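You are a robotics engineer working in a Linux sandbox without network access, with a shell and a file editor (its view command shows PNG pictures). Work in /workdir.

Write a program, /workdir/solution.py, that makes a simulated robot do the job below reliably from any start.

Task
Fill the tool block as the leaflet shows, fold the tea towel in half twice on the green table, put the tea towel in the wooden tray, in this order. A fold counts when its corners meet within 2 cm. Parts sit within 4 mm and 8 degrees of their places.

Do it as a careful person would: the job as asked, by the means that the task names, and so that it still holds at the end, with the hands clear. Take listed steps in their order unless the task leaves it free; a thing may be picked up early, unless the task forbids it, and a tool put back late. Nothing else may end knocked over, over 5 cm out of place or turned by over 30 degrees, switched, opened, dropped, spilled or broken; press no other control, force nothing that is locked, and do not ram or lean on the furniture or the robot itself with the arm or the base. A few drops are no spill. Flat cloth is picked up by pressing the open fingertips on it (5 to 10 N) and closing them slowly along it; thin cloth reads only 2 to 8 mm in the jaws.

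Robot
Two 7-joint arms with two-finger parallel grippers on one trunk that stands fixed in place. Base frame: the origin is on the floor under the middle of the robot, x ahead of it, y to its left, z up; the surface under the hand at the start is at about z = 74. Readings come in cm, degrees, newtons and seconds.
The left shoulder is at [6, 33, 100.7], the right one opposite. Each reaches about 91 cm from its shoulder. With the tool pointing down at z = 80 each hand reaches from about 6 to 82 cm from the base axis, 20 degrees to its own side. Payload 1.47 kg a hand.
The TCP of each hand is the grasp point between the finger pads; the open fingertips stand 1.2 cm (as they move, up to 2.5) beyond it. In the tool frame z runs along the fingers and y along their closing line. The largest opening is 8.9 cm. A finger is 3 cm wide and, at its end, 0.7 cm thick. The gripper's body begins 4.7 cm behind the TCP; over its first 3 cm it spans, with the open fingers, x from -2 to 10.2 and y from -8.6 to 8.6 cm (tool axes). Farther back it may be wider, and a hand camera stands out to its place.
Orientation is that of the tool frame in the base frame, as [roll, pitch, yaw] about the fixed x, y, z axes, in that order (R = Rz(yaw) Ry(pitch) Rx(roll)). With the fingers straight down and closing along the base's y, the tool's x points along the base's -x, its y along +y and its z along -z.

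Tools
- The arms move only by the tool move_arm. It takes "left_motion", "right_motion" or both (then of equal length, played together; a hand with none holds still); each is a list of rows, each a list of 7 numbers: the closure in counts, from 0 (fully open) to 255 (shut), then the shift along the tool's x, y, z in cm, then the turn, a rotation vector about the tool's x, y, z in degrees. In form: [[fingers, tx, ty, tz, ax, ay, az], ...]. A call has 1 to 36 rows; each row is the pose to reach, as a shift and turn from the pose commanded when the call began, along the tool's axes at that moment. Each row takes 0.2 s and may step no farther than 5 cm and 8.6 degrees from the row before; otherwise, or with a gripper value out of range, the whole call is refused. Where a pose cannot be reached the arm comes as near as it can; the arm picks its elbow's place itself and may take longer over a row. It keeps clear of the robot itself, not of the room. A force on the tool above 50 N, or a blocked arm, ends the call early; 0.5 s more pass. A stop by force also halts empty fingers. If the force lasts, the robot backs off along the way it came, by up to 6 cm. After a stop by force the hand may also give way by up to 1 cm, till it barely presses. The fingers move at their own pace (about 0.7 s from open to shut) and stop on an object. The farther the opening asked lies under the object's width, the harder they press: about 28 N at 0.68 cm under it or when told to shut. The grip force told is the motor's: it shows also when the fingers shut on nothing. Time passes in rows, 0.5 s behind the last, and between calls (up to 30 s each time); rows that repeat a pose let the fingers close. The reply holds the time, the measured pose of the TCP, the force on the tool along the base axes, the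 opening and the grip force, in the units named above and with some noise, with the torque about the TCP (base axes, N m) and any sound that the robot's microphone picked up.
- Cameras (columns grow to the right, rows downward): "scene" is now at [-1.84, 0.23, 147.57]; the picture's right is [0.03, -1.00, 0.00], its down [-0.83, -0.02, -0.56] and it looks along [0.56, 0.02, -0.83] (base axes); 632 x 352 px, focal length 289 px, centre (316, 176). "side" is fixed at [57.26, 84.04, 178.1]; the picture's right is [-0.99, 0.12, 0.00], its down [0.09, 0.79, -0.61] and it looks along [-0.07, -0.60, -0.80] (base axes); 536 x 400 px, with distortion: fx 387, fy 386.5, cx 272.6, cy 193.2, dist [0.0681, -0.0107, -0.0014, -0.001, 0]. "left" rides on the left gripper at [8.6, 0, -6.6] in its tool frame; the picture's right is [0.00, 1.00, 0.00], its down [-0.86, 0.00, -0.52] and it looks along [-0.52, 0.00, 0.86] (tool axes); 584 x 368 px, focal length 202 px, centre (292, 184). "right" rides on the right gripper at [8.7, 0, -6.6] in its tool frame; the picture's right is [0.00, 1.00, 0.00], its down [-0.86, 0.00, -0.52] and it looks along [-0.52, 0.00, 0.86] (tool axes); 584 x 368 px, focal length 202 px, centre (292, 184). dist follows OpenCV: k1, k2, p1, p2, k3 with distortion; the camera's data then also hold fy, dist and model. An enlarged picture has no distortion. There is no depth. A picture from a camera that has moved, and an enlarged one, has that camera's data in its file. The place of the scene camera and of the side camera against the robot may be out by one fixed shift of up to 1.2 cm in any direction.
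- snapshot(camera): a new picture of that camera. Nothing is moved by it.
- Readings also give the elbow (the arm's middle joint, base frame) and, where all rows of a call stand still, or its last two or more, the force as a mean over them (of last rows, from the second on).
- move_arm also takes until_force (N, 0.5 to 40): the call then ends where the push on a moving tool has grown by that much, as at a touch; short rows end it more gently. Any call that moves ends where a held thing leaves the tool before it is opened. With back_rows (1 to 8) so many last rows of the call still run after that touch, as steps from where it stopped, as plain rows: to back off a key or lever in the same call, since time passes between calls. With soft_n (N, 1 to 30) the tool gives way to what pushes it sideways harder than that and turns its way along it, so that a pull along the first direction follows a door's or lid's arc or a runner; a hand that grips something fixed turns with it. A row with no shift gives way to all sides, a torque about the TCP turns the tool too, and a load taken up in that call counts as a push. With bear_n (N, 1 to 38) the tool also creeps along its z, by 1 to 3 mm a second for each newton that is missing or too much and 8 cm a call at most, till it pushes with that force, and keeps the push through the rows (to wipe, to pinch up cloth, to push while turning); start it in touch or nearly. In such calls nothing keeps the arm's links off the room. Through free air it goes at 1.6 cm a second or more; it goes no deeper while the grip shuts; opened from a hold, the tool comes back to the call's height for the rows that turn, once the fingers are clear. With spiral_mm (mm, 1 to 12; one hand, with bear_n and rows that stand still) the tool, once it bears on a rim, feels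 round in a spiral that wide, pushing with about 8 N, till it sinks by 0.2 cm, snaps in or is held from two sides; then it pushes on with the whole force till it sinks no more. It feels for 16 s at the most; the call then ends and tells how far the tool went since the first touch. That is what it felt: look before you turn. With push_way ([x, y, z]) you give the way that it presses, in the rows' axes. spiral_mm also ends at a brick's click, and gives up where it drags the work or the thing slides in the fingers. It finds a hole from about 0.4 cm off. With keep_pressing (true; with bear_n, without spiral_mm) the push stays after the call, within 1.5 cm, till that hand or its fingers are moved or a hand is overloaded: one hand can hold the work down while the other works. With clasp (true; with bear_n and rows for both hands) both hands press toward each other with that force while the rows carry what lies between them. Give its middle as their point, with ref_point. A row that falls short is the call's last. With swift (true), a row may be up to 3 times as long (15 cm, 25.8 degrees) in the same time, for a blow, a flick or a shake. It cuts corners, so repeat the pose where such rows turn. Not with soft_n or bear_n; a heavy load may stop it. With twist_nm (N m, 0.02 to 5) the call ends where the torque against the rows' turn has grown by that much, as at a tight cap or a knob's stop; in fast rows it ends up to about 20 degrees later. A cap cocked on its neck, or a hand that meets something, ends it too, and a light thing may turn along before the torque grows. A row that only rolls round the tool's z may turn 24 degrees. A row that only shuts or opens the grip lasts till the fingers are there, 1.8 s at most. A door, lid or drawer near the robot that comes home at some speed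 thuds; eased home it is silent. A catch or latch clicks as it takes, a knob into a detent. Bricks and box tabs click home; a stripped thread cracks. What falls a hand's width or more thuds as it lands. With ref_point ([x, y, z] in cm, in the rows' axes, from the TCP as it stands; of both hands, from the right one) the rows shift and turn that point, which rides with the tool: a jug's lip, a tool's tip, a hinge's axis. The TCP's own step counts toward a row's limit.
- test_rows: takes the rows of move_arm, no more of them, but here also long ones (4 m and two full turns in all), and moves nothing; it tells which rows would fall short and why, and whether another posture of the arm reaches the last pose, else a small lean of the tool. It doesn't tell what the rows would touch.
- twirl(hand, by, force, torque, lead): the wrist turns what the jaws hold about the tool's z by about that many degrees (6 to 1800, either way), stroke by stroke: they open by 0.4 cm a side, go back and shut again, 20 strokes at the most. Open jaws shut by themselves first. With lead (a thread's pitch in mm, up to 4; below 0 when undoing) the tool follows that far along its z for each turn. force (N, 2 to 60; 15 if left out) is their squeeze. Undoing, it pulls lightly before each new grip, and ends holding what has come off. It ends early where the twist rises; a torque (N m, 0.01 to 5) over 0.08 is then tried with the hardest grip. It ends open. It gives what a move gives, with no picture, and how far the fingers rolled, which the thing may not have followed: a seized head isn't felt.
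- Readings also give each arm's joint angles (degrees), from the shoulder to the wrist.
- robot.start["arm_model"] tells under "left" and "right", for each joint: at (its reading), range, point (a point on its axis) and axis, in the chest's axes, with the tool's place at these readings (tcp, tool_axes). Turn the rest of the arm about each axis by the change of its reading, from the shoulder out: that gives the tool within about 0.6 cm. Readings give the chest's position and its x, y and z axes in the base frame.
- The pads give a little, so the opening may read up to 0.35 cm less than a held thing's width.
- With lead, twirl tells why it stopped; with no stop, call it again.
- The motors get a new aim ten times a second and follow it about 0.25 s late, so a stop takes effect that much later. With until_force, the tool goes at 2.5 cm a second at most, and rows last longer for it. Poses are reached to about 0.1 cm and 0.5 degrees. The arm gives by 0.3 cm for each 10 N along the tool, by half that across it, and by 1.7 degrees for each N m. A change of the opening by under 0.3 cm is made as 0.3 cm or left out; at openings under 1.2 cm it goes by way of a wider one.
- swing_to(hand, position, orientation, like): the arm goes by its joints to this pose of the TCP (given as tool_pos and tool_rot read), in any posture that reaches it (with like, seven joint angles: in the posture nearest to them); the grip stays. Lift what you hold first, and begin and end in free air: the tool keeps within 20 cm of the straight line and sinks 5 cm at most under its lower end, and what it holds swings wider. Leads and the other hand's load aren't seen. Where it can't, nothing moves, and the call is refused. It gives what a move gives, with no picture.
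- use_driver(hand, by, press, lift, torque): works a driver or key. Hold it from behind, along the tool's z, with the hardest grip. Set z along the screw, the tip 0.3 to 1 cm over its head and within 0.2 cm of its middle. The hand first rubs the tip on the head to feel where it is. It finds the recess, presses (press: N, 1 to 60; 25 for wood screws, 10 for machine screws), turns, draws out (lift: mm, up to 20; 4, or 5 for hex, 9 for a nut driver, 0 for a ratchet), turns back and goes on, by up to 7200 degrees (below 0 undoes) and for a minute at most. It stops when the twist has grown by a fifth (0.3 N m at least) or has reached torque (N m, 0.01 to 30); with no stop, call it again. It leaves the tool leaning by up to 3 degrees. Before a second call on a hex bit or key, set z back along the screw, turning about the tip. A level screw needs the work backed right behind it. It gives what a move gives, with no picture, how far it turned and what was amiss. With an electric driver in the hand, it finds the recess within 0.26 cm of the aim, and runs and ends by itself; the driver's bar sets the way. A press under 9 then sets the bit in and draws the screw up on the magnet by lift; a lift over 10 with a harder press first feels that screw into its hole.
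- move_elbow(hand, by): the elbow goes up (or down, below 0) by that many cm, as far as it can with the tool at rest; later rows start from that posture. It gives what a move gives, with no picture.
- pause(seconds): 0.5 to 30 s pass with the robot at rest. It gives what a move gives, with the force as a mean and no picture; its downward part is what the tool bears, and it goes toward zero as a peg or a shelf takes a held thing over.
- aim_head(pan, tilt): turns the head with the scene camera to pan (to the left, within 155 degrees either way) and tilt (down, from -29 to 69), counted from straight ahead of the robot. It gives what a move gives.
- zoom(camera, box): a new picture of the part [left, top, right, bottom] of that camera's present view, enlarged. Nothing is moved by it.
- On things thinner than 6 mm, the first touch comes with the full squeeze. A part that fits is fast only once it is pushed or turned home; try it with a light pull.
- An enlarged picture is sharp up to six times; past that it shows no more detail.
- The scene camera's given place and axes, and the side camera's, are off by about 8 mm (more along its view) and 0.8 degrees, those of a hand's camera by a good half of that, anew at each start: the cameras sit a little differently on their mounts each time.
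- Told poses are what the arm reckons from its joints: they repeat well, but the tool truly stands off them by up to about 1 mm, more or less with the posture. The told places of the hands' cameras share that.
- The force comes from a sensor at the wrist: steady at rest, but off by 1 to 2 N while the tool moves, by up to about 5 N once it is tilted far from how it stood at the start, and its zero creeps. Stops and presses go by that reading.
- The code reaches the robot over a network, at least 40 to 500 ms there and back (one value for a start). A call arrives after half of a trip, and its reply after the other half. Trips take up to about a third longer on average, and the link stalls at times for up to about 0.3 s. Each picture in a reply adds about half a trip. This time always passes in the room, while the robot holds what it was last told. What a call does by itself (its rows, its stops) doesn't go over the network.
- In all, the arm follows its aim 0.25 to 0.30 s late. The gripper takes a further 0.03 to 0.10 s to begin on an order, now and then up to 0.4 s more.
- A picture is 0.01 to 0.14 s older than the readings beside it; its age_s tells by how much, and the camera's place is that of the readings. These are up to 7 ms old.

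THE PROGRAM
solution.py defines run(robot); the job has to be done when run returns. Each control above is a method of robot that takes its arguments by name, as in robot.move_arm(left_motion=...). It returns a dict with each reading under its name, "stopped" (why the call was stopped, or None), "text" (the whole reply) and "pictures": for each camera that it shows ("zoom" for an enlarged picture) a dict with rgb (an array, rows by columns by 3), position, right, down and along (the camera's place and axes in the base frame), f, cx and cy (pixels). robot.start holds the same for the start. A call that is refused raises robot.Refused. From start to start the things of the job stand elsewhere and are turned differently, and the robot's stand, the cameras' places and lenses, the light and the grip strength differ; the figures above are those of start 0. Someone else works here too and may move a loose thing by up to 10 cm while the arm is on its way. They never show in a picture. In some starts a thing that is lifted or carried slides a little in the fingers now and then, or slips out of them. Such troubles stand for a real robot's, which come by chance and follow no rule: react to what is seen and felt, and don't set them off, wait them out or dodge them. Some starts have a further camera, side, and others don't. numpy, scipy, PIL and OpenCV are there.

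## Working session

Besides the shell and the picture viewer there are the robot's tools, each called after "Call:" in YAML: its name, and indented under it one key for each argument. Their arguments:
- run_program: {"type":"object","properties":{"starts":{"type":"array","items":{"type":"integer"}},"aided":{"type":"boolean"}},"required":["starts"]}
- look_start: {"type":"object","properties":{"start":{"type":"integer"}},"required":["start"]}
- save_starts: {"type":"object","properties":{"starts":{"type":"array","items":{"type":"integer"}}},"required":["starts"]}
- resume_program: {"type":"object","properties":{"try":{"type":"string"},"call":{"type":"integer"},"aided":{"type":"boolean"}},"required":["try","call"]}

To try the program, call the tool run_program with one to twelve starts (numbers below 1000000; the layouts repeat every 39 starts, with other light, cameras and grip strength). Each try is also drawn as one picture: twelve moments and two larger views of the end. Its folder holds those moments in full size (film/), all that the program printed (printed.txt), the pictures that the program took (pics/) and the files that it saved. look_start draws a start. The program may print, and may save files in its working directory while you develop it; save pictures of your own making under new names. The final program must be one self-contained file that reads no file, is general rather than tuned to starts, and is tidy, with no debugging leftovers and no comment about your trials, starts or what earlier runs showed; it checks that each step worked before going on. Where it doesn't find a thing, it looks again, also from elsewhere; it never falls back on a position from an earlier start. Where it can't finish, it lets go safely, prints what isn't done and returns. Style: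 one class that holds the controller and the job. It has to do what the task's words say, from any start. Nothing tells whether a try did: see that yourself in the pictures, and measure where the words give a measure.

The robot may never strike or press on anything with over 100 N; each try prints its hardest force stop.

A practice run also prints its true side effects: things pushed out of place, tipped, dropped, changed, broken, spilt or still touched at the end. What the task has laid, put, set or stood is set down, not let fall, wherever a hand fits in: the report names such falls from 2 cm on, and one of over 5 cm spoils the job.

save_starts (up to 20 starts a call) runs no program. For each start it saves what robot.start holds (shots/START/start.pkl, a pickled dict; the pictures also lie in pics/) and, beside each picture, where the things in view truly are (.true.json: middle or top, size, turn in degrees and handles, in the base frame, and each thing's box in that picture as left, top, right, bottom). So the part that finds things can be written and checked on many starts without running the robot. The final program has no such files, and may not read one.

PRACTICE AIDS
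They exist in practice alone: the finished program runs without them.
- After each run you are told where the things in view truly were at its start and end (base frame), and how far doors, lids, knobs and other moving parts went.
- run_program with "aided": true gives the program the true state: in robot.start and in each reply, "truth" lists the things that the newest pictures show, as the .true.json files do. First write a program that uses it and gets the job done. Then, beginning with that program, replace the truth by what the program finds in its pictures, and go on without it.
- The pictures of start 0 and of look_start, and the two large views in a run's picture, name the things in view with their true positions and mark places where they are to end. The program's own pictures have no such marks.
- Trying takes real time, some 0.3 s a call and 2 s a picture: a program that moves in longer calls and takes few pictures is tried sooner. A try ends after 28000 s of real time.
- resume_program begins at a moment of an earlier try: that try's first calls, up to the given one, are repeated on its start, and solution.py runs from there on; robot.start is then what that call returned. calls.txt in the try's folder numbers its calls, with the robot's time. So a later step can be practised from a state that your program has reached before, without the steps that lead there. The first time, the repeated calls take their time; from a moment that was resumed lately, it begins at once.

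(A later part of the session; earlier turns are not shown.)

```bash
cd /workdir && ls runs | tail -15 && grep ' ST ' runs/075_*/log.txt | cut -c1-260
```

```text
074_start27304
074_start27310
074_start27313
074_start27319
074_start27321
074_start27326
074_start27335
074_start27336
074_start27338
075_start27317
075_start27320
075_start27323
075_start27328
075_start27333
075_start27334
runs/075_start27317/log.txt:   ST draw   w 0.73 tip [5.9 3.6 1.7] f [0.1 0.3 0.1] [-0.   0.4  0.2] [0.4 0.6 0.4] [-0.2  4.9  3.1] [0.4 5.1 2.6]
runs/075_start27317/log.txt:   ST draw   w 4.20 tip [5.9 3.7 1.8] f [0.1 0.3 0.1] [-0.   0.4  0.1] [0.3 0.6 0.3] [-0.3  0.7  2.3] [-0.   1.1  2.2]
runs/075_start27317/log.txt:   ST stroke w 4.20 tip [5.9 3.2 1.3] f [0.1 0.3 0.1] [-0.   0.4  0.1] [0.3 0.6 0.3] [-0.3  0.5  2.1] [0.  0.9 2.1]
runs/075_start27317/log.txt:   ST stroke w 4.20 tip [5.8 1.1 1.3] f [0.3 0.1 0.1] [-0.   0.4  0.1] [0.3 0.6 0.3] [-0.6 -0.5  0.4] [-0.1  0.7  1.8]
runs/075_start27317/log.txt:   ST stroke w 4.20 tip [ 5.9 -1.1  1.3] f [0.3 0.3 0. ] [-0.   0.4  0.1] [0.4 0.6 0.3] [-0.6 -0.5  0.4] [-0.2  0.4  1.3]
runs/075_start27317/log.txt:   ST stroke w 4.20 tip [ 5.9 -3.3  1.4] f [ 0.5  0.  -0.1] [-0.   0.4  0.1] [0.4 0.6 0.3] [-0.6 -0.5  0.4] [-0.2  0.4  1.3]
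runs/075_start27317/log.txt:   ST lift   w 4.20 tip [ 5.9 -3.3  9.6] f [0.4 0.2 0.1] [-0.   0.4  0.1] [0.4 0.6 0.3] [-0.6 -0.5  0.4] [-0.2  0.4  1.3]
runs/075_start27320/log.txt:   ST draw   w 0.72 tip [5.9 3.5 1.6] f [ 0.1  0.8 -0.2] [-0.1  0.3  0.1] [-0.1  0.8  0.3] [-0.   4.6  3. ] [0.6 4.9 2.3]
runs/075_start27320/log.txt:   ST draw   w 4.24 tip [5.9 3.5 1.7] f [ 0.2  0.6 -0.2] [-0.1  0.4  0.1] [-0.1  0.8  0.3] [-0.2  0.1  2. ] [0.3 1.1 2.1]
runs/075_start27320/log.txt:   ST stroke w 4.20 tip [6.  3.  1.2] f [0.2 0.6 0. ] [-0.1  0.3  0.1] [-0.1  0.8  0.3] [-0.1  0.3  2.2] [0.2 1.  2.1]
runs/075_start27320/log.txt:   ST stroke w 4.20 tip [5.9 1.  1.2] f [ 0.   0.6 -0.1] [-0.1  0.3  0.1] [-0.1  0.8  0.3] [-0.3 -0.7  0.2] [0.1 0.7 1.7]
runs/075_start27320/log.txt:   ST stroke w 4.24 tip [ 5.9 -1.3  1.2] f [ 0.3  0.4 -0.2] [-0.1  0.3  0.1] [-0.1  0.8  0.3] [-0.3 -0.7  0.2] [-0.   0.5  1.4]
runs/075_start27320/log.txt:   ST stroke w 4.24 tip [ 6.  -3.5  1.2] f [ 0.5  0.9 -0.5] [-0.1  0.3  0.1] [-0.1  0.8  0.3] [-0.5 -1.   0.1] [ 0.  -1.2  1.2]
runs/075_start27320/log.txt:   ST lift   w 4.24 tip [ 5.9 -3.5  9.7] f [ 0.2  0.6 -0.5] [-0.1  0.4  0.1] [-0.1  0.8  0.3] [-0.5 -1.   0.1] [ 0.  -1.   1.2]
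runs/075_start27323/log.txt:   ST draw   w 0.72 tip [5.6 3.8 1.8] f [0.  0.3 0.1] [-0.   0.4  0.1] [-0.   0.8  0.4] [-0.2  4.9  3.3] [0.4 5.  2.5]
runs/075_start27323/log.txt:   ST draw   w 4.24 tip [5.6 3.8 2. ] f [0.1 0.2 0.3] [-0.   0.4  0.1] [-0.   0.8  0.3] [-0.4  1.1  2.3] [-0.1  1.6  2.2]
runs/075_start27323/log.txt:   ST stroke w 4.24 tip [5.6 3.2 1.5] f [0.  0.1 0.2] [-0.   0.4  0.1] [-0.   0.8  0.3] [-0.5  0.7  2.1] [-0.1  1.5  2.2]
runs/075_start27323/log.txt:   ST stroke w 4.24 tip [5.6 1.4 1.4] f [0.1 0.1 0.2] [-0.   0.4  0.1] [-0.   0.8  0.3] [-0.7 -0.3  0.4] [-0.1  1.4  2.1]
runs/075_start27323/log.txt:   ST stroke w 4.24 tip [ 5.7 -1.   1.5] f [ 0.   0.3 -0.4] [-0.   0.4  0.1] [-0.   0.8  0.3] [-0.7 -0.3  0.5] [-0.2  0.9  1.6]
runs/075_start27323/log.txt:   ST stroke w 4.24 tip [ 5.7 -3.2  1.5] f [0.  0.2 0.1] [-0.   0.4  0.1] [-0.   0.8  0.3] [-0.7 -0.3  0.5] [-0.3  0.8  1.5]
runs/075_start27323/log.txt:   ST lift   w 4.24 tip [ 5.7 -3.2  9.7] f [ 0.1  0.  -0.2] [-0.   0.4  0.1] [-0.   0.8  0.3] [-0.7 -0.3  0.5] [-0.3  0.8  1.5]
runs/075_start27328/log.txt:   ST draw   w 0.52 tip [5.  3.3 1.8] f [0.6 0.2 0.3] [-0.1 -0.2  0.1] [-1.3  0.5  0.3] [0.4 4.6 5.2] [2.3 3.6 1.7]
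runs/075_start27328/log.txt:   ST draw   w 4.16 tip [5.  3.3 1.9] f [0.4 0.  0.3] [-0.1 -0.2  0.1] [-1.3  0.5  0.2] [-0.5  0.5  2.9] [2.1 2.7 2.2]
runs/075_start27328/log.txt:   ST stroke w 4.16 tip [5.  2.8 1.4] f [0.3 0.2 0.2] [-0.1 -0.2  0.2] [-1.3  0.5  0.2] [-0.4 -0.2  2.2] [2.4 1.6 2.3]
runs/075_start27328/log.txt:   ST stroke w 4.16 tip [5.  0.9 1.4] f [0.3 0.3 0.1] [-0.1 -0.2  0.1] [-1.3  0.5  0.1] [-0.4 -1.1  0.1] [2.3 1.1 2.2]
runs/075_start27328/log.txt:   ST stroke w 4.16 tip [ 5.  -1.5  1.4] f [ 0.1 -0.2 -0.2] [-0.1 -0.2  0.1] [-1.3  0.5  0.1] [-0.4 -1.1  0.1] [2.3 0.1 1.8]
runs/075_start27328/log.txt:   ST stroke w 4.16 tip [ 5.  -3.7  1.4] f [0.5 0.2 0.2] [-0.1 -0.2  0.1] [-1.3  0.5  0.1] [-0.4 -1.1  0.1] [2.3 0.2 1.9]
runs/075_start27328/log.txt:   ST lift   w 4.16 tip [ 5.  -3.6  9.7] f [ 0.2 -0.3 -0.2] [-0.1 -0.2  0.1] [-1.3  0.5  0.1] [-0.4 -1.1  0.1] [2.3 0.2 1.9]
runs/075_start27333/log.txt:   ST draw   w 0.66 tip [5.6 3.7 1.6] f [-0.3  0.4  0.6] [-0.   0.5  0.1] [0.2 0.8 0.4] [-0.2  4.8  2.9] [0.5 4.8 2.2]
runs/075_start27333/log.txt:   ST draw   w 4.17 tip [5.6 3.7 1.8] f [-0.5  0.3  0.6] [-0.   0.5  0.1] [0.1 0.8 0.3] [-0.4  0.9  2.1] [0.3 1.4 2.2]
runs/075_start27333/log.txt:   ST stroke w 4.17 tip [5.6 3.2 1.3] f [-0.7  0.   0.5] [-0.   0.5  0.1] [0.1 0.8 0.3] [-0.4  0.7  2. ] [0.3 1.3 2.1]
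runs/075_start27333/log.txt:   ST stroke w 4.17 tip [5.6 1.2 1.2] f [-0.6  0.1  0.2] [-0.   0.5  0.1] [0.1 0.8 0.3] [-0.5 -0.2  0.4] [0.2 1.3 2.1]
runs/075_start27333/log.txt:   ST stroke w 4.17 tip [ 5.6 -1.   1.3] f [0.1 0.3 0.3] [-0.   0.5  0.1] [0.1 0.8 0.3] [-0.5 -0.2  0.4] [0.1 0.8 1.6]
runs/075_start27333/log.txt:   ST stroke w 4.17 tip [ 5.6 -3.3  1.3] f [-0.5  0.4  0.4] [-0.   0.5  0.1] [0.1 0.7 0.2] [-0.8 -0.3  0.3] [ 0.  -1.1  1.1]
runs/075_start27333/log.txt:   ST lift   w 4.17 tip [ 5.6 -3.3  9.6] f [-0.3  0.1  0.3] [-0.   0.5  0.1] [0.1 0.8 0.2] [-1.1 -0.3  0.3] [ 0.1 -1.   1.2]
runs/075_start27334/log.txt:   ST draw   w 0.61 tip [4.3 3.1 1.6] f [0.5 0.2 0.4] [0.1 0.2 0.1] [-2.5  1.1  0.3] [-1.3  4.4  2.8] [0.4 3.9 1.7]
runs/075_start27334/log.txt:   ST draw   w 4.21 tip [4.3 3.1 1.8] f [0.4 0.2 0.3] [0.1 0.2 0.1] [-2.4  1.1 -0.2] [-1.6  2.2  3.1] [0.5 3.  2.7]
runs/075_start27334/log.txt:   ST stroke w 4.21 tip [4.4 2.7 1.2] f [ 0.2 -0.1  0.7] [0.1 0.2 0.1] [-2.4  1.1 -0.2] [-1.4 -0.1  2.1] [0.3 1.3 2.2]
runs/075_start27334/log.txt:   ST stroke w 4.21 tip [4.3 0.6 1.3] f [0.2 0.4 0.2] [0.1 0.2 0.1] [-2.3  1.2 -0.5] [-1.4 -1.3  0.1] [0.3 1.2 2.2]
runs/075_start27334/log.txt:   ST stroke w 4.21 tip [ 4.4 -1.6  1.3] f [ 0.3 -0.2  0.3] [0.1 0.2 0.1] [-2.3  1.2 -0.6] [-1.4 -1.3  0.1] [0.3 0.1 1.6]
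runs/075_start27334/log.txt:   ST stroke w 4.21 tip [ 4.3 -3.9  1.3] f [0.3 0.  0.1] [0.1 0.2 0.1] [-2.3  1.2 -0.7] [-1.6 -1.5 -0.5] [ 0.4 -1.3  1.1]
runs/075_start27334/log.txt:   ST lift   w 4.21 tip [ 4.3 -3.9  9.6] f [ 0.3 -0.1  0. ] [0.1 0.2 0.1] [-2.3  1.2 -0.8] [-1.6 -1.5 -0.5] [ 0.4 -1.2  1.2]
```

```bash
cd /workdir && wc -l src/*.py && sed -n 735,1120p src/e_job.py
```

```text
    97 src/a_head.py
   327 src/b_geo.py
   427 src/c_find.py
   265 src/d_arm.py
  1019 src/e_job.py
     4 src/z_tail.py
  2139 total
                elif self.loose_parts():
                    plan = self.next_plan()
                    colour = plan.colour
                    self.pick(plan)
                elif self.block_is_full():
                    return
            except self.troubles as trouble:
                print(f"Trying again: {trouble}.")
                self.failures[colour] += 1
                self.unfound = set()
                setbacks += 1
                if setbacks > 24:
                    break
        raise RuntimeError("the tool block isn't filled")

    # ------------------------------------------------------------------------------------ the towel

    def look_at_towel(self):
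        """The corners of the towel, seen from above it; the tray is noted on the way."""
        self.park("left")
        for back, aside, height in ((4, 0, 27), (4, 0, 32), (8, -10, 35), (-2, 10, 35)):
            x, y = self.where("towel")[:2] + (-back, aside)
            pic = self.look_from("right", np.clip(x, 33, 58), np.clip(y, self.where("right edge") + 25, 15), height, 0)
            self.note_tray(pic)

            def allowed(points):
                return self.open_table(points, 0, ("block", "leaflet")) & self.before_leaflet(pic, points)

            self.remember("towel", *find_towel(pic, allowed), moved=True)
            in_tray = within_footprint(self.where("tray"), TRAY_SIZE, self.where("towel"))
            corners = towel_corners(pic, allowed, 1.3 if in_tray else 0.3)
            if corners is not None:
                return corners
        raise RuntimeError("the towel isn't in sight")

    def check_towel(self, corners):
        if not towel_lies_at(self.picture("right"), corners, 1.5 + 0.3 * self.failures["towel"]):
            raise RuntimeError("the towel isn't where it was seen")

    def press_on(self, poses, force):
        """Presses the fingertips on the towel at these poses; gives how far they sank beyond them."""
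        self.glide({hand: [shifted(pose, 0.6 * Z)] for hand, pose in poses.items()}, 2.0)
        self.send({hand: [self.pose(hand)] * 7 for hand in poses}, bear_n=force)
        sunk = {hand: self.pose(hand)[0] - pose[0] for hand, pose in poses.items()}
        if max(abs(shift[2]) for shift in sunk.values()) > 0.7:
            raise RuntimeError("the fingertips don't rest on the towel")
        return sunk

    def pinch(self, edges, onward, corners):
        """Pinches all layers of the towel at an edge for each hand, in postures that can go onward."""
        downs = {hand: pinch_pose(edge, edge.opening) for hand, edge in edges.items()}
        for hand, down in downs.items():
            self.opening[hand] = edges[hand].opening
            self.travel(hand, shifted(down, 8 * Z), [down, *onward[hand]])
        self.check_towel(corners)
        sunk = self.press_on(downs, PINCH_PRESS)
        openings = np.r_[np.arange(edges["right"].opening - 0.4, 0, -0.4), 0, 0, 0]
        self.opening.update(dict.fromkeys(edges, openings))
        if self.send({hand: [shifted(pinch_pose(edge, opening), sunk[hand]) for opening in openings]
                      for hand, edge in edges.items()}, bear_n=PINCH_PRESS):
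            self.send({hand: [self.pose(hand)] * 3 for hand in edges})
        if min(map(self.width, edges)) < 0.1:
            raise RuntimeError("the fingers took no cloth")

    def draw(self, ways, step=1.5):
        """Moves the pinched towel, which has to stay in the fingers."""
        stopped = self.glide(ways, step)
        if stopped or min(map(self.width, ways)) < 0.1:
            raise RuntimeError(f"the towel didn't come along ({stopped or 'the fingers are empty'})")

    def release_cloth(self, hands, inward=None, drop=0.0):
        """Opens the fingers slowly, strokes the turned-up edge flat along inward, and lifts the hands."""
        self.opening.update(dict.fromkeys(hands, np.linspace(1.5, RELEASE, 5)))
        self.send({hand: [self.pose(hand)] * 5 for hand in hands})
        if inward is not None:
            bodies = self.obstacles("right", ["other arm"])[1:]
            for reach, tilt in STROKES:
                ways = {hand: stroke_way(self.pose(hand), inward, reach, drop, tilt) for hand in hands}
                if all(hand_clearance(way, RELEASE, bodies) > -0.3 for way in ways.values()):
                    break
            self.glide(ways, 0.7)
        self.lift_off(hands)

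    def lift_off(self, hands):
        for _ in range(3):
            ways = {hand: [shifted(self.pose(hand), max(TABLE + 12 - self.pose(hand)[0][2], 1) * Z)] for hand in hands}
            if not self.glide(ways, 3.0):
                return

    def slide_towel(self, poses, corners):
        """The right hand presses its open fingertips on the towel and slides it through these poses on the table."""
        self.opening["right"] = opening = FULL_OPENING - 0.5
        way = [tip_pose(place(pose, 0.2 * Z), hand_axes(pose[2] - 90), opening) for pose in poses]
        self.travel("right", shifted(way[0], 8 * Z), way)
        self.check_towel(corners)
        sunk = self.press_on({"right": way[0]}, 8)["right"]
        self.glide({"right": [shifted(pose, sunk) for pose in way[1:]]}, 1.2, bear_n=8)
        self.lift_off(["right"])

    def pull_for(self, corners):
        """How far the open towel is drawn away from the robot and the table's edge before it is folded."""
        near = corners[:, 0].min()
        return max(2.0, 30 - near, self.where("near edge") + 3.5 - near)

    def lack_of_room(self, corners, folds):
        """By how much the tray is in the way of the towel's right edge, once that is drawn off the table's edge."""
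        near_right, far_right, _, near_left = corners
        leftward, pull = unit(near_left - near_right), 0 if folds else self.pull_for(corners)
        rim = outline_of(tray_corners(self.where("tray")), 0) - near_right
        along, gap = rim @ np.cross(leftward, Z), rim @ -leftward
        return np.max(0.8 - gap, where=(along > 0) & (along < norm(far_right - near_right) + pull), initial=0)

    def draw_aside(self, corners, folds):
        """Slides the towel away from the tray by its left end."""
        near_right, _, far_left, near_left = corners
        leftward = unit(near_left - near_right)
        spots = [(near_left + far_left) / 2 + way * leftward for way in (-3, self.lack_of_room(corners, folds) - 2)]
        self.slide_towel([(*spot[:2], heading(leftward) - 90) for spot in spots], corners)

    def fold_lengthwise(self, corners):
        """Both hands draw the towel a little off the table's edge and lay its far edge on the near one."""
        near_right, far_right, far_left, near_left = corners
        leftward = unit(far_left + near_left - far_right - near_right)
        inward, half = np.cross(Z, leftward), TOWEL_SIZE / 2
        middle = (far_left + far_right) / 2 + inward * half[1]
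        edges, ways, pull = {}, {}, self.pull_for(corners)
        for hand in ("right", "left"):
            side = self.arms[hand].side
            line = middle + side * leftward * (half[0] - INSET)
            edge = edges[hand] = cloth_edge(side, line - inward * half[1], inward, 0)
            start = edge.spot - inward * (pull + 0.5)
            end = line + inward * (half[1] - edge.bite - pull + 0.95 - 0.15 * side) - (0.65 - 0.15 * side) * leftward
            ways[hand] = [tip_pose(start + 0.8 * Z, edge.axes), *fold_way(start, end, 10, 1.2, edge.axes)]
        self.pinch(edges, {hand: [*way, shifted(way[-1], 7 * inward)] for hand, way in ways.items()}, corners)
        self.draw({hand: way[:1] for hand, way in ways.items()}, 1.0)
        self.draw({hand: way[1:] for hand, way in ways.items()})
        self.release_cloth(HANDS, inward, 0.3)
        self.remember("towel", np.r_[(middle + inward * (half[1] / 2 - pull))[:2], heading(leftward)], 1, True)

    def fold_across(self, corners):
        """The right hand lays the left end of the once folded towel on its right end."""
        near_right, _, _, near_left = corners
        inward = unit(near_right - near_left)
        away = np.cross(Z, inward)
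        edge = cloth_edge(-1, near_left + INSET * away, inward, 1)
        end = near_right + (INSET - 0.1) * away - (edge.bite - 0.55) * inward
        way = fold_way(edge.spot - 0.5 * inward, end, 15, 2.0, edge.axes)
        stroked = stroke_way(way[-1], inward, 7, 0.5, 0)[-1]
        self.pinch({"right": edge}, {"right": [*way, stroked, shifted(stroked, 8 * Z)]}, corners)
        self.draw({"right": way})
        self.release_cloth(["right"], inward, 0.5)
        self.spine = heading(-inward)
        self.remember("towel", np.r_[(corners.mean(axis=0) + 10 * inward)[:2], heading(inward)], 1, True)

    def move_tray(self, change):
        """The right hand takes the tray by a long wall and slides it, changing its pose by so much."""
        def way(tray):
            poses = np.linspace(tray, tray + change, 9)
            return [tip_pose(place(pose, TRAY_GRIP), hand_axes(pose[2]), TRAY_WALL) for pose in poses]

        self.opening["right"] = opening = TRAY_WALL + 1.8
        tray = self.tray_pose()
        self.travel("right", shifted(way(tray)[0], 10 * Z), way(tray))
        self.note_tray(self.picture("right"))
        if norm(way(self.tray_pose())[0][0] - way(tray)[0][0]) > 2:
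            raise RuntimeError("the tray isn't where it was seen")
        tray = self.tray_pose()
        grip, *onward = way(tray)
        self.go("right", [shifted(grip, 2.5 * Z)], 3.0)
        self.go("right", [grip], 0.5, until_force=8)
        self.set_opening("right", 0.0)
        if abs(self.width("right") - TRAY_WALL) > 0.45:
            raise RuntimeError("the fingers missed the tray's wall")
        stopped = self.glide({"right": onward}, 1.0)
        position, axes = self.pose("right")
        spin = wrap(heading(-axes[:, 0]) - tray[2])
        reached = np.r_[(position - turn(Z, tray[2] + spin) @ TRAY_GRIP)[:2], tray[2] + spin]
        self.tray_moved += reached - tray
        self.remember("tray", reached, 100, True)
        self.set_opening("right", opening)
        self.lift_off(["right"])
        if stopped:
            raise RuntimeError(f"the tray didn't come along ({stopped})")

    def tray_pose(self):
        """The tray's pose, with its y toward the long wall that faces left or, once it is turned, the robot."""
        x, y, yaw = self.where("tray")
        return np.array([x, y, wrap(yaw - 45, 180) + 45])

    def bring_to_berth(self, corners, pose, berth):
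        """Slides the folded towel from its pose to its berth, turning it where it has room for that."""
        beside = berth + 3.5 * Y
        clear = pose + Y * max(beside[1] - pose[1], 0)
        self.slide_towel([pose, clear, (clear + beside) / 2, beside, berth], corners)
        self.spine = berth[2]
        self.remember("towel", berth, 1, True)

    def lay_in_tray(self, corners):
        """The next step toward the towel in the tray: the towel is drawn in by its second fold, which holds all
        layers together. For that it is slid to the tray's left, and the tray is turned endwise to it."""
        pose, length = folded_pose(corners, self.spine)
        self.spine, tray = pose[2], self.tray_pose()
        station = np.array([tray[0], max(tray[1], self.where("right edge") + 19), 90])
        berth = station + (0, BERTH, -180)
        if not within_footprint(tray, TRAY_SIZE, outline_of(corners, -1)).any():
            if not is_near(pose, berth, (2.0, 1.3, 7)):
                return self.bring_to_berth(corners, pose, berth)
            if not is_near(tray, station, (1, 1.5, 5)):
                return self.move_tray(station - tray)
        middle = place(pose, X * length / 2)
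        middle[2] += TRAY_FLOOR * within_footprint(tray, TRAY_SIZE, middle)
        edge = cloth_edge(1, middle, turn(Z, pose[2]) @ -X, 2)
        self.pinch({"right": edge}, {"right": tray_way(edge, corners, tray)}, corners)
        self.draw({"right": tray_way(edge, corners, tray)[:2]})
        self.note_tray(self.picture("right"))
        self.draw({"right": tray_way(edge, corners, self.tray_pose())[2:]})
        self.release_cloth(["right"])
        self.remember("towel", self.where("tray"), 1, True)

    def put_towel_away(self):
        """Folds the towel twice and lays it in the tray, choosing each step by how the towel lies."""
        for _ in range(20):
            try:
                corners, slack = self.look_at_towel(), 0.5 * self.failures["towel"]
                folds = folds_of(corners, 2.2 + slack)
                if within_footprint(self.where("tray"), TRAY_SIZE, corners, 1.0).all():
                    if is_near(self.tray_moved, 0, (1.5, 1.5, 5)):
                        return
                    self.move_tray(-self.tray_moved)
                elif folds is None:
                    raise RuntimeError("the towel lies askew")
                elif folds < 2 and self.lack_of_room(corners, folds) > 0.5 + slack:
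                    self.draw_aside(corners, folds)
                else:
                    (self.fold_lengthwise, self.fold_across, self.lay_in_tray)[folds](corners)
            except self.troubles as trouble:
                print(f"Trying again: {trouble}.")
                self.failures["towel"] += 1
                low = [hand for hand in HANDS if self.pose(hand)[0][2] < TABLE + 10]
                if low:
                    self.release_cloth(low)
        raise RuntimeError("the tea towel isn't folded and in the tray")

    # ------------------------------------------------------------------------------- the whole job

    def look_round(self):
        scene = self.robot.start["pictures"]["scene"]
        self.note_edges(develop(scene, np.array(scene["position"]), np.zeros(6)), 6)
        for hand in HANDS:
            self.calibrate(hand)
        pictures = {hand: self.picture(hand, self.robot.start["pictures"][hand]) for hand in HANDS}
        for hand, pic in pictures.items():
            self.note_furniture(pic, hand)
        for pic in pictures.values():
            self.note_parts(pic)
        self.survey(4)

    def put_loads_down(self):
        """Sets down what the hands still hold, on a free spot if there is a way to one."""
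        for hand in HANDS:
            try:
                if self.load[hand]:
                    self.load[hand].aside = True
                    self.deliver(hand)
            except self.troubles as trouble:
                print(f"Setting it down where it is: {trouble}.")
                if self.load[hand]:
                    self.set_down(hand, self.pose(hand)[0][2] - TABLE)

    def run(self):
        steps = [("looking over the table", self.look_round), ("filling the tool block", self.fill_block),
                 ("folding the tea towel and laying it in the tray", self.put_towel_away)]
        try:
            while steps:
                steps[0][1]()
                steps.pop(0)
            print("The job is done.")
        except self.troubles as trouble:
            print(f"Giving up: {trouble}. Not done: {'; '.join(name for name, _ in steps)}.")
            try:
                self.put_loads_down()
                for hand in HANDS:
                    self.park(hand)
            except self.troubles as last:
                print(f"The hands stay where they are: {last}.")
```

```bash
cd /workdir && cat dev/f1.py | head -40; python dev/f1.py 075; python dev/f1.py 073; cat runs/075_start27334/log.txt | cut -c1-220 | head -60; grep -n "STROKES" -r src; grep -n "def stroke_way" -A14 src/*.py
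```

```text
import re,sys,glob,numpy as np
def arrs(l): return [np.array([float(x) for x in g.split()]) for g in re.findall(r'\[([^\]p]*)\]',l)]
def f(v): return '('+' '.join(f'{x:.1f}'.replace('0.','.') for x in v)+')'
for r in sys.argv[1:]:
  for d in sorted(glob.glob(f'runs/{r}_*')):
    L=open(d+'/log.txt').read().split('\n')
    i=[k for k,l in enumerate(L) if 'drawn' in l]
    if not i: continue
    i=i[-1]; a=[l for l in L[:i] if 'folds 0' in l][-1]; b=[l for l in L[i:] if 'folds 1' in l][0]
    e=arrs(a)[1].reshape(4,2); yaw=np.degrees(-(e[2,0]+e[3,0]-e[0,0]-e[1,0])/80.6)
    print(d[5:8],int(d.split('start')[1])%39, 'err',f(e.ravel()),f'yaw {yaw:.1f}', 'drawn',f(arrs(L[i])[0]), 'miss',*map(f,arrs(b)[2:4]), 'err1', f(arrs(b)[1]))
075 17 err (.2 .4 .4 .2 .6 -.1 .4 .0) yaw -0.3 drawn (3.0 .1 3.5 .0) miss (.5 .2 .8) (-.4 -.2 .7) err1 (.3 .4 -.1 .0)
075 20 err (-.1 .2 .1 .4 .1 -.1 .2 -.1) yaw -0.2 drawn (1.4 -.1 1.0 -.2) miss (.0 .5 .8) (-.5 -.2 .5) err1 (.0 .3 -.3 -.0)
075 23 err (-.2 .3 -.3 .5 -.1 -.3 .1 .1) yaw -0.4 drawn (5.2 .2 5.6 .1) miss (.1 .5 .8) (-.5 -.1 .6) err1 (-.1 .6 -.4 .1)
075 28 err (-.2 .4 -.0 .2 .0 -.1 -.2 .0) yaw -0.0 drawn (3.7 -.5 3.7 -.5) miss (-1.2 .7 .7) (-3.2 -.7 .5) err1 (-.9 .2 -3.2 -.5)
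075 33 err (.0 .4 .1 .3 .1 -.1 .1 -.1) yaw -0.1 drawn (4.0 -.1 4.2 -.2) miss (.2 .3 .8) (-.6 -.3 .4) err1 (-.1 .6 -.6 .0)
075 34 err (-.1 .2 -.1 .3 .2 -.3 .4 -.1) yaw -0.6 drawn (.8 .1 1.3 .0) miss (-2.3 1.4 .4) (-1.4 .7 .9) err1 (-1.6 .2 -1.6 .7)
073 17 err (.2 .4 .4 .3 .6 -.1 .4 -.1) yaw -0.3 drawn (2.5 -.2 2.4 -.2) miss (-.1 .6 .9) (-.3 .0 .7) err1 (.1 .5 .1 .2)
073 19 err (-.1 .3 -.2 .3 .2 -.1 -.0 -.2) yaw -0.4 drawn (6.1 -.1 6.0 -.1) miss (.1 .5 .9) (-.6 -.2 .3) err1 (-.1 .5 -.3 .0)
073 20 err (.2 .4 .1 .4 .1 -.1 .2 -.1) yaw -0.0 drawn (1.2 .1 1.1 .0) miss (.2 .4 .8) (-.5 -.2 .6) err1 (.0 .5 -.2 -.0)
073 23 err (-.2 .3 -.3 .5 -.1 -.3 .1 .1) yaw -0.4 drawn (5.4 .1 5.5 .0) miss (.4 .2 .8) (-.7 -.3 .4) err1 (-.3 .4 -.7 -.0)
073 24 err (.3 .6 .0 .6 .1 .4 .2 .1) yaw -0.0 drawn (1.1 .0 1.1 -.1) miss (.1 .3 .3) (-.6 -.2 .4) err1 (.0 .6 -.5 .1)
073 27 err (-.1 .5 .0 .4 -.0 -.3 .0 -.2) yaw -0.1 drawn (1.0 .0 1.1 -.1) miss (.1 .5 .8) (-.7 -.2 .2) err1 (-.1 .6 -.5 -.1)
073 28 err (-.2 .4 -.0 .3 .0 -.1 -.2 .1) yaw -0.0 drawn (3.7 -.4 3.7 -.4) miss (.1 .5 .7) (-.2 .0 .2) err1 (-.2 .4 -.1 .3)
073 29 err (.0 .3 -.0 .5 -.1 .0 .1 -.1) yaw -0.0 drawn (1.0 .2 1.2 .1) miss (.3 .1 .9) (-.7 -.2 .2) err1 (.1 .4 -.5 .1)
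073 32 err (.0 .3 -.0 .6 -.1 .0 .1 -.1) yaw -0.0 drawn (1.0 .1 1.2 .0) miss (.2 .5 .9) (-.5 -.2 .4) err1 (.1 .4 -.5 -.1)
073 33 err (.0 .4 .1 .3 .1 -.1 .1 -.1) yaw -0.1 drawn (4.3 -.1 4.2 -.2) miss (.2 .3 .8) (-.7 -.5 .3) err1 (.1 .6 -.5 -.2)
073 34 err (-.1 .2 -.1 .3 .2 -.5 .4 -.3) yaw -0.6 drawn (.8 .2 1.1 .2) miss (.4 .3 .8) (-.5 -.2 .4) err1 (.0 .2 -.4 -.2)
[6 p3 t8] towel folds 0 sides [28.3 39.8 28.  40.1] err [-0.1  0.2 -0.1  0.3  0.2 -0.3  0.4 -0.1]
[12 p4 t25]  pinch [] [0.25, 0.25]
[13 p4 t27]  drawn [0.8 0.1 1.3 0. ] 3.0
[21 p5 t49] towel folds 1 sides [14.3 40.7 14.4 40.4] err [-1.6  0.2 -1.6  0.7] miss [-2.3  1.4  0.4] [-1.4  0.7  0.9]
[26 p6 t60]  pinch [] [0.61]
   ST draw   w 0.61 tip [4.3 3.1 1.6] f [0.5 0.2 0.4] [0.1 0.2 0.1] [-2.5  1.1  0.3] [-1.3  4.4  2.8] [0.4 3.9 1.7]
   ST draw   w 4.21 tip [4.3 3.1 1.8] f [0.4 0.2 0.3] [0.1 0.2 0.1] [-2.4  1.1 -0.2] [-1.6  2.2  3.1] [0.5 3.  2.7]
   ST stroke w 4.21 tip [4.4 2.7 1.2] f [ 0.2 -0.1  0.7] [0.1 0.2 0.1] [-2.4  1.1 -0.2] [-1.4 -0.1  2.1] [0.3 1.3 2.2]
   ST stroke w 4.21 tip [4.3 0.6 1.3] f [0.2 0.4 0.2] [0.1 0.2 0.1] [-2.3  1.2 -0.5] [-1.4 -1.3  0.1] [0.3 1.2 2.2]
   ST stroke w 4.21 tip [ 4.4 -1.6  1.3] f [ 0.3 -0.2  0.3] [0.1 0.2 0.1] [-2.3  1.2 -0.6] [-1.4 -1.3  0.1] [0.3 0.1 1.6]
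   ST stroke w 4.21 tip [ 4.3 -3.9  1.3] f [0.3 0.  0.1] [0.1 0.2 0.1] [-2.3  1.2 -0.7] [-1.6 -1.5 -0.5] [ 0.4 -1.3  1.1]
   ST lift   w 4.21 tip [ 4.3 -3.9  9.6] f [ 0.3 -0.1  0. ] [0.1 0.2 0.1] [-2.3  1.2 -0.8] [-1.6 -1.5 -0.5] [ 0.4 -1.2  1.2]
[36 p7 t81] towel folds 2 sides [14.9 21.7 16.3 20.7] miss [-2.28  1.15 -0.9 ] [-1.8  -1.53 -0.6 ] [ 0.2  -1.39  1.1 ] MAX 4.07 top 2.3 tray err [ 0.3 -0.4 -0.7] off [ 16.6 -25.7]
[36 p7 t81] END real 193 cpu 5
src/a_head.py:63:STROKES = ((7, 0), (7, 15), (7, 30), (6.3, 30), (5.5, 30), (4, 30))
src/e_job.py:811:            for reach, tilt in STROKES:
src/d_arm.py:202:def stroke_way(pose, inward, reach, drop, tilt):
src/d_arm.py-203-    """The way on which the open fingers stroke a turned-up edge flat, the leading one raised by a tilt."""
src/d_arm.py-204-    start = pose[0] + pose[1][:, 2] * fingertip(RELEASE) - drop * Z
src/d_arm.py-205-    raised, axes = start + Z * (RELEASE / 2 + 0.7) * np.sin(np.radians(tilt)), turn(np.cross(inward, Z), tilt) @ pose[1]
src/d_arm.py-206-    return [tip_pose(start + 0.5 * inward, pose[1], RELEASE),
src/d_arm.py-207-            *(tip_pose(raised + way * inward, axes, RELEASE) for way in (2.5, reach))]
src/d_arm.py-208-
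src/d_arm.py-209-
src/d_arm.py-210-def folded_pose(corners, spine):
src/d_arm.py-211-    """The twice folded towel's pose, with its x toward the second fold (which faces about spine), and its length."""
src/d_arm.py-212-    along = max((corners[1] + corners[2] - corners[0] - corners[3]) / 2,
src/d_arm.py-213-                (corners[2] + corners[3] - corners[0] - corners[1]) / 2, key=norm)
src/d_arm.py-214-    return np.r_[corners.mean(axis=0)[:2], spine + wrap(heading(along) - spine, 180)], norm(along)
src/d_arm.py-215-
src/d_arm.py-216-
```

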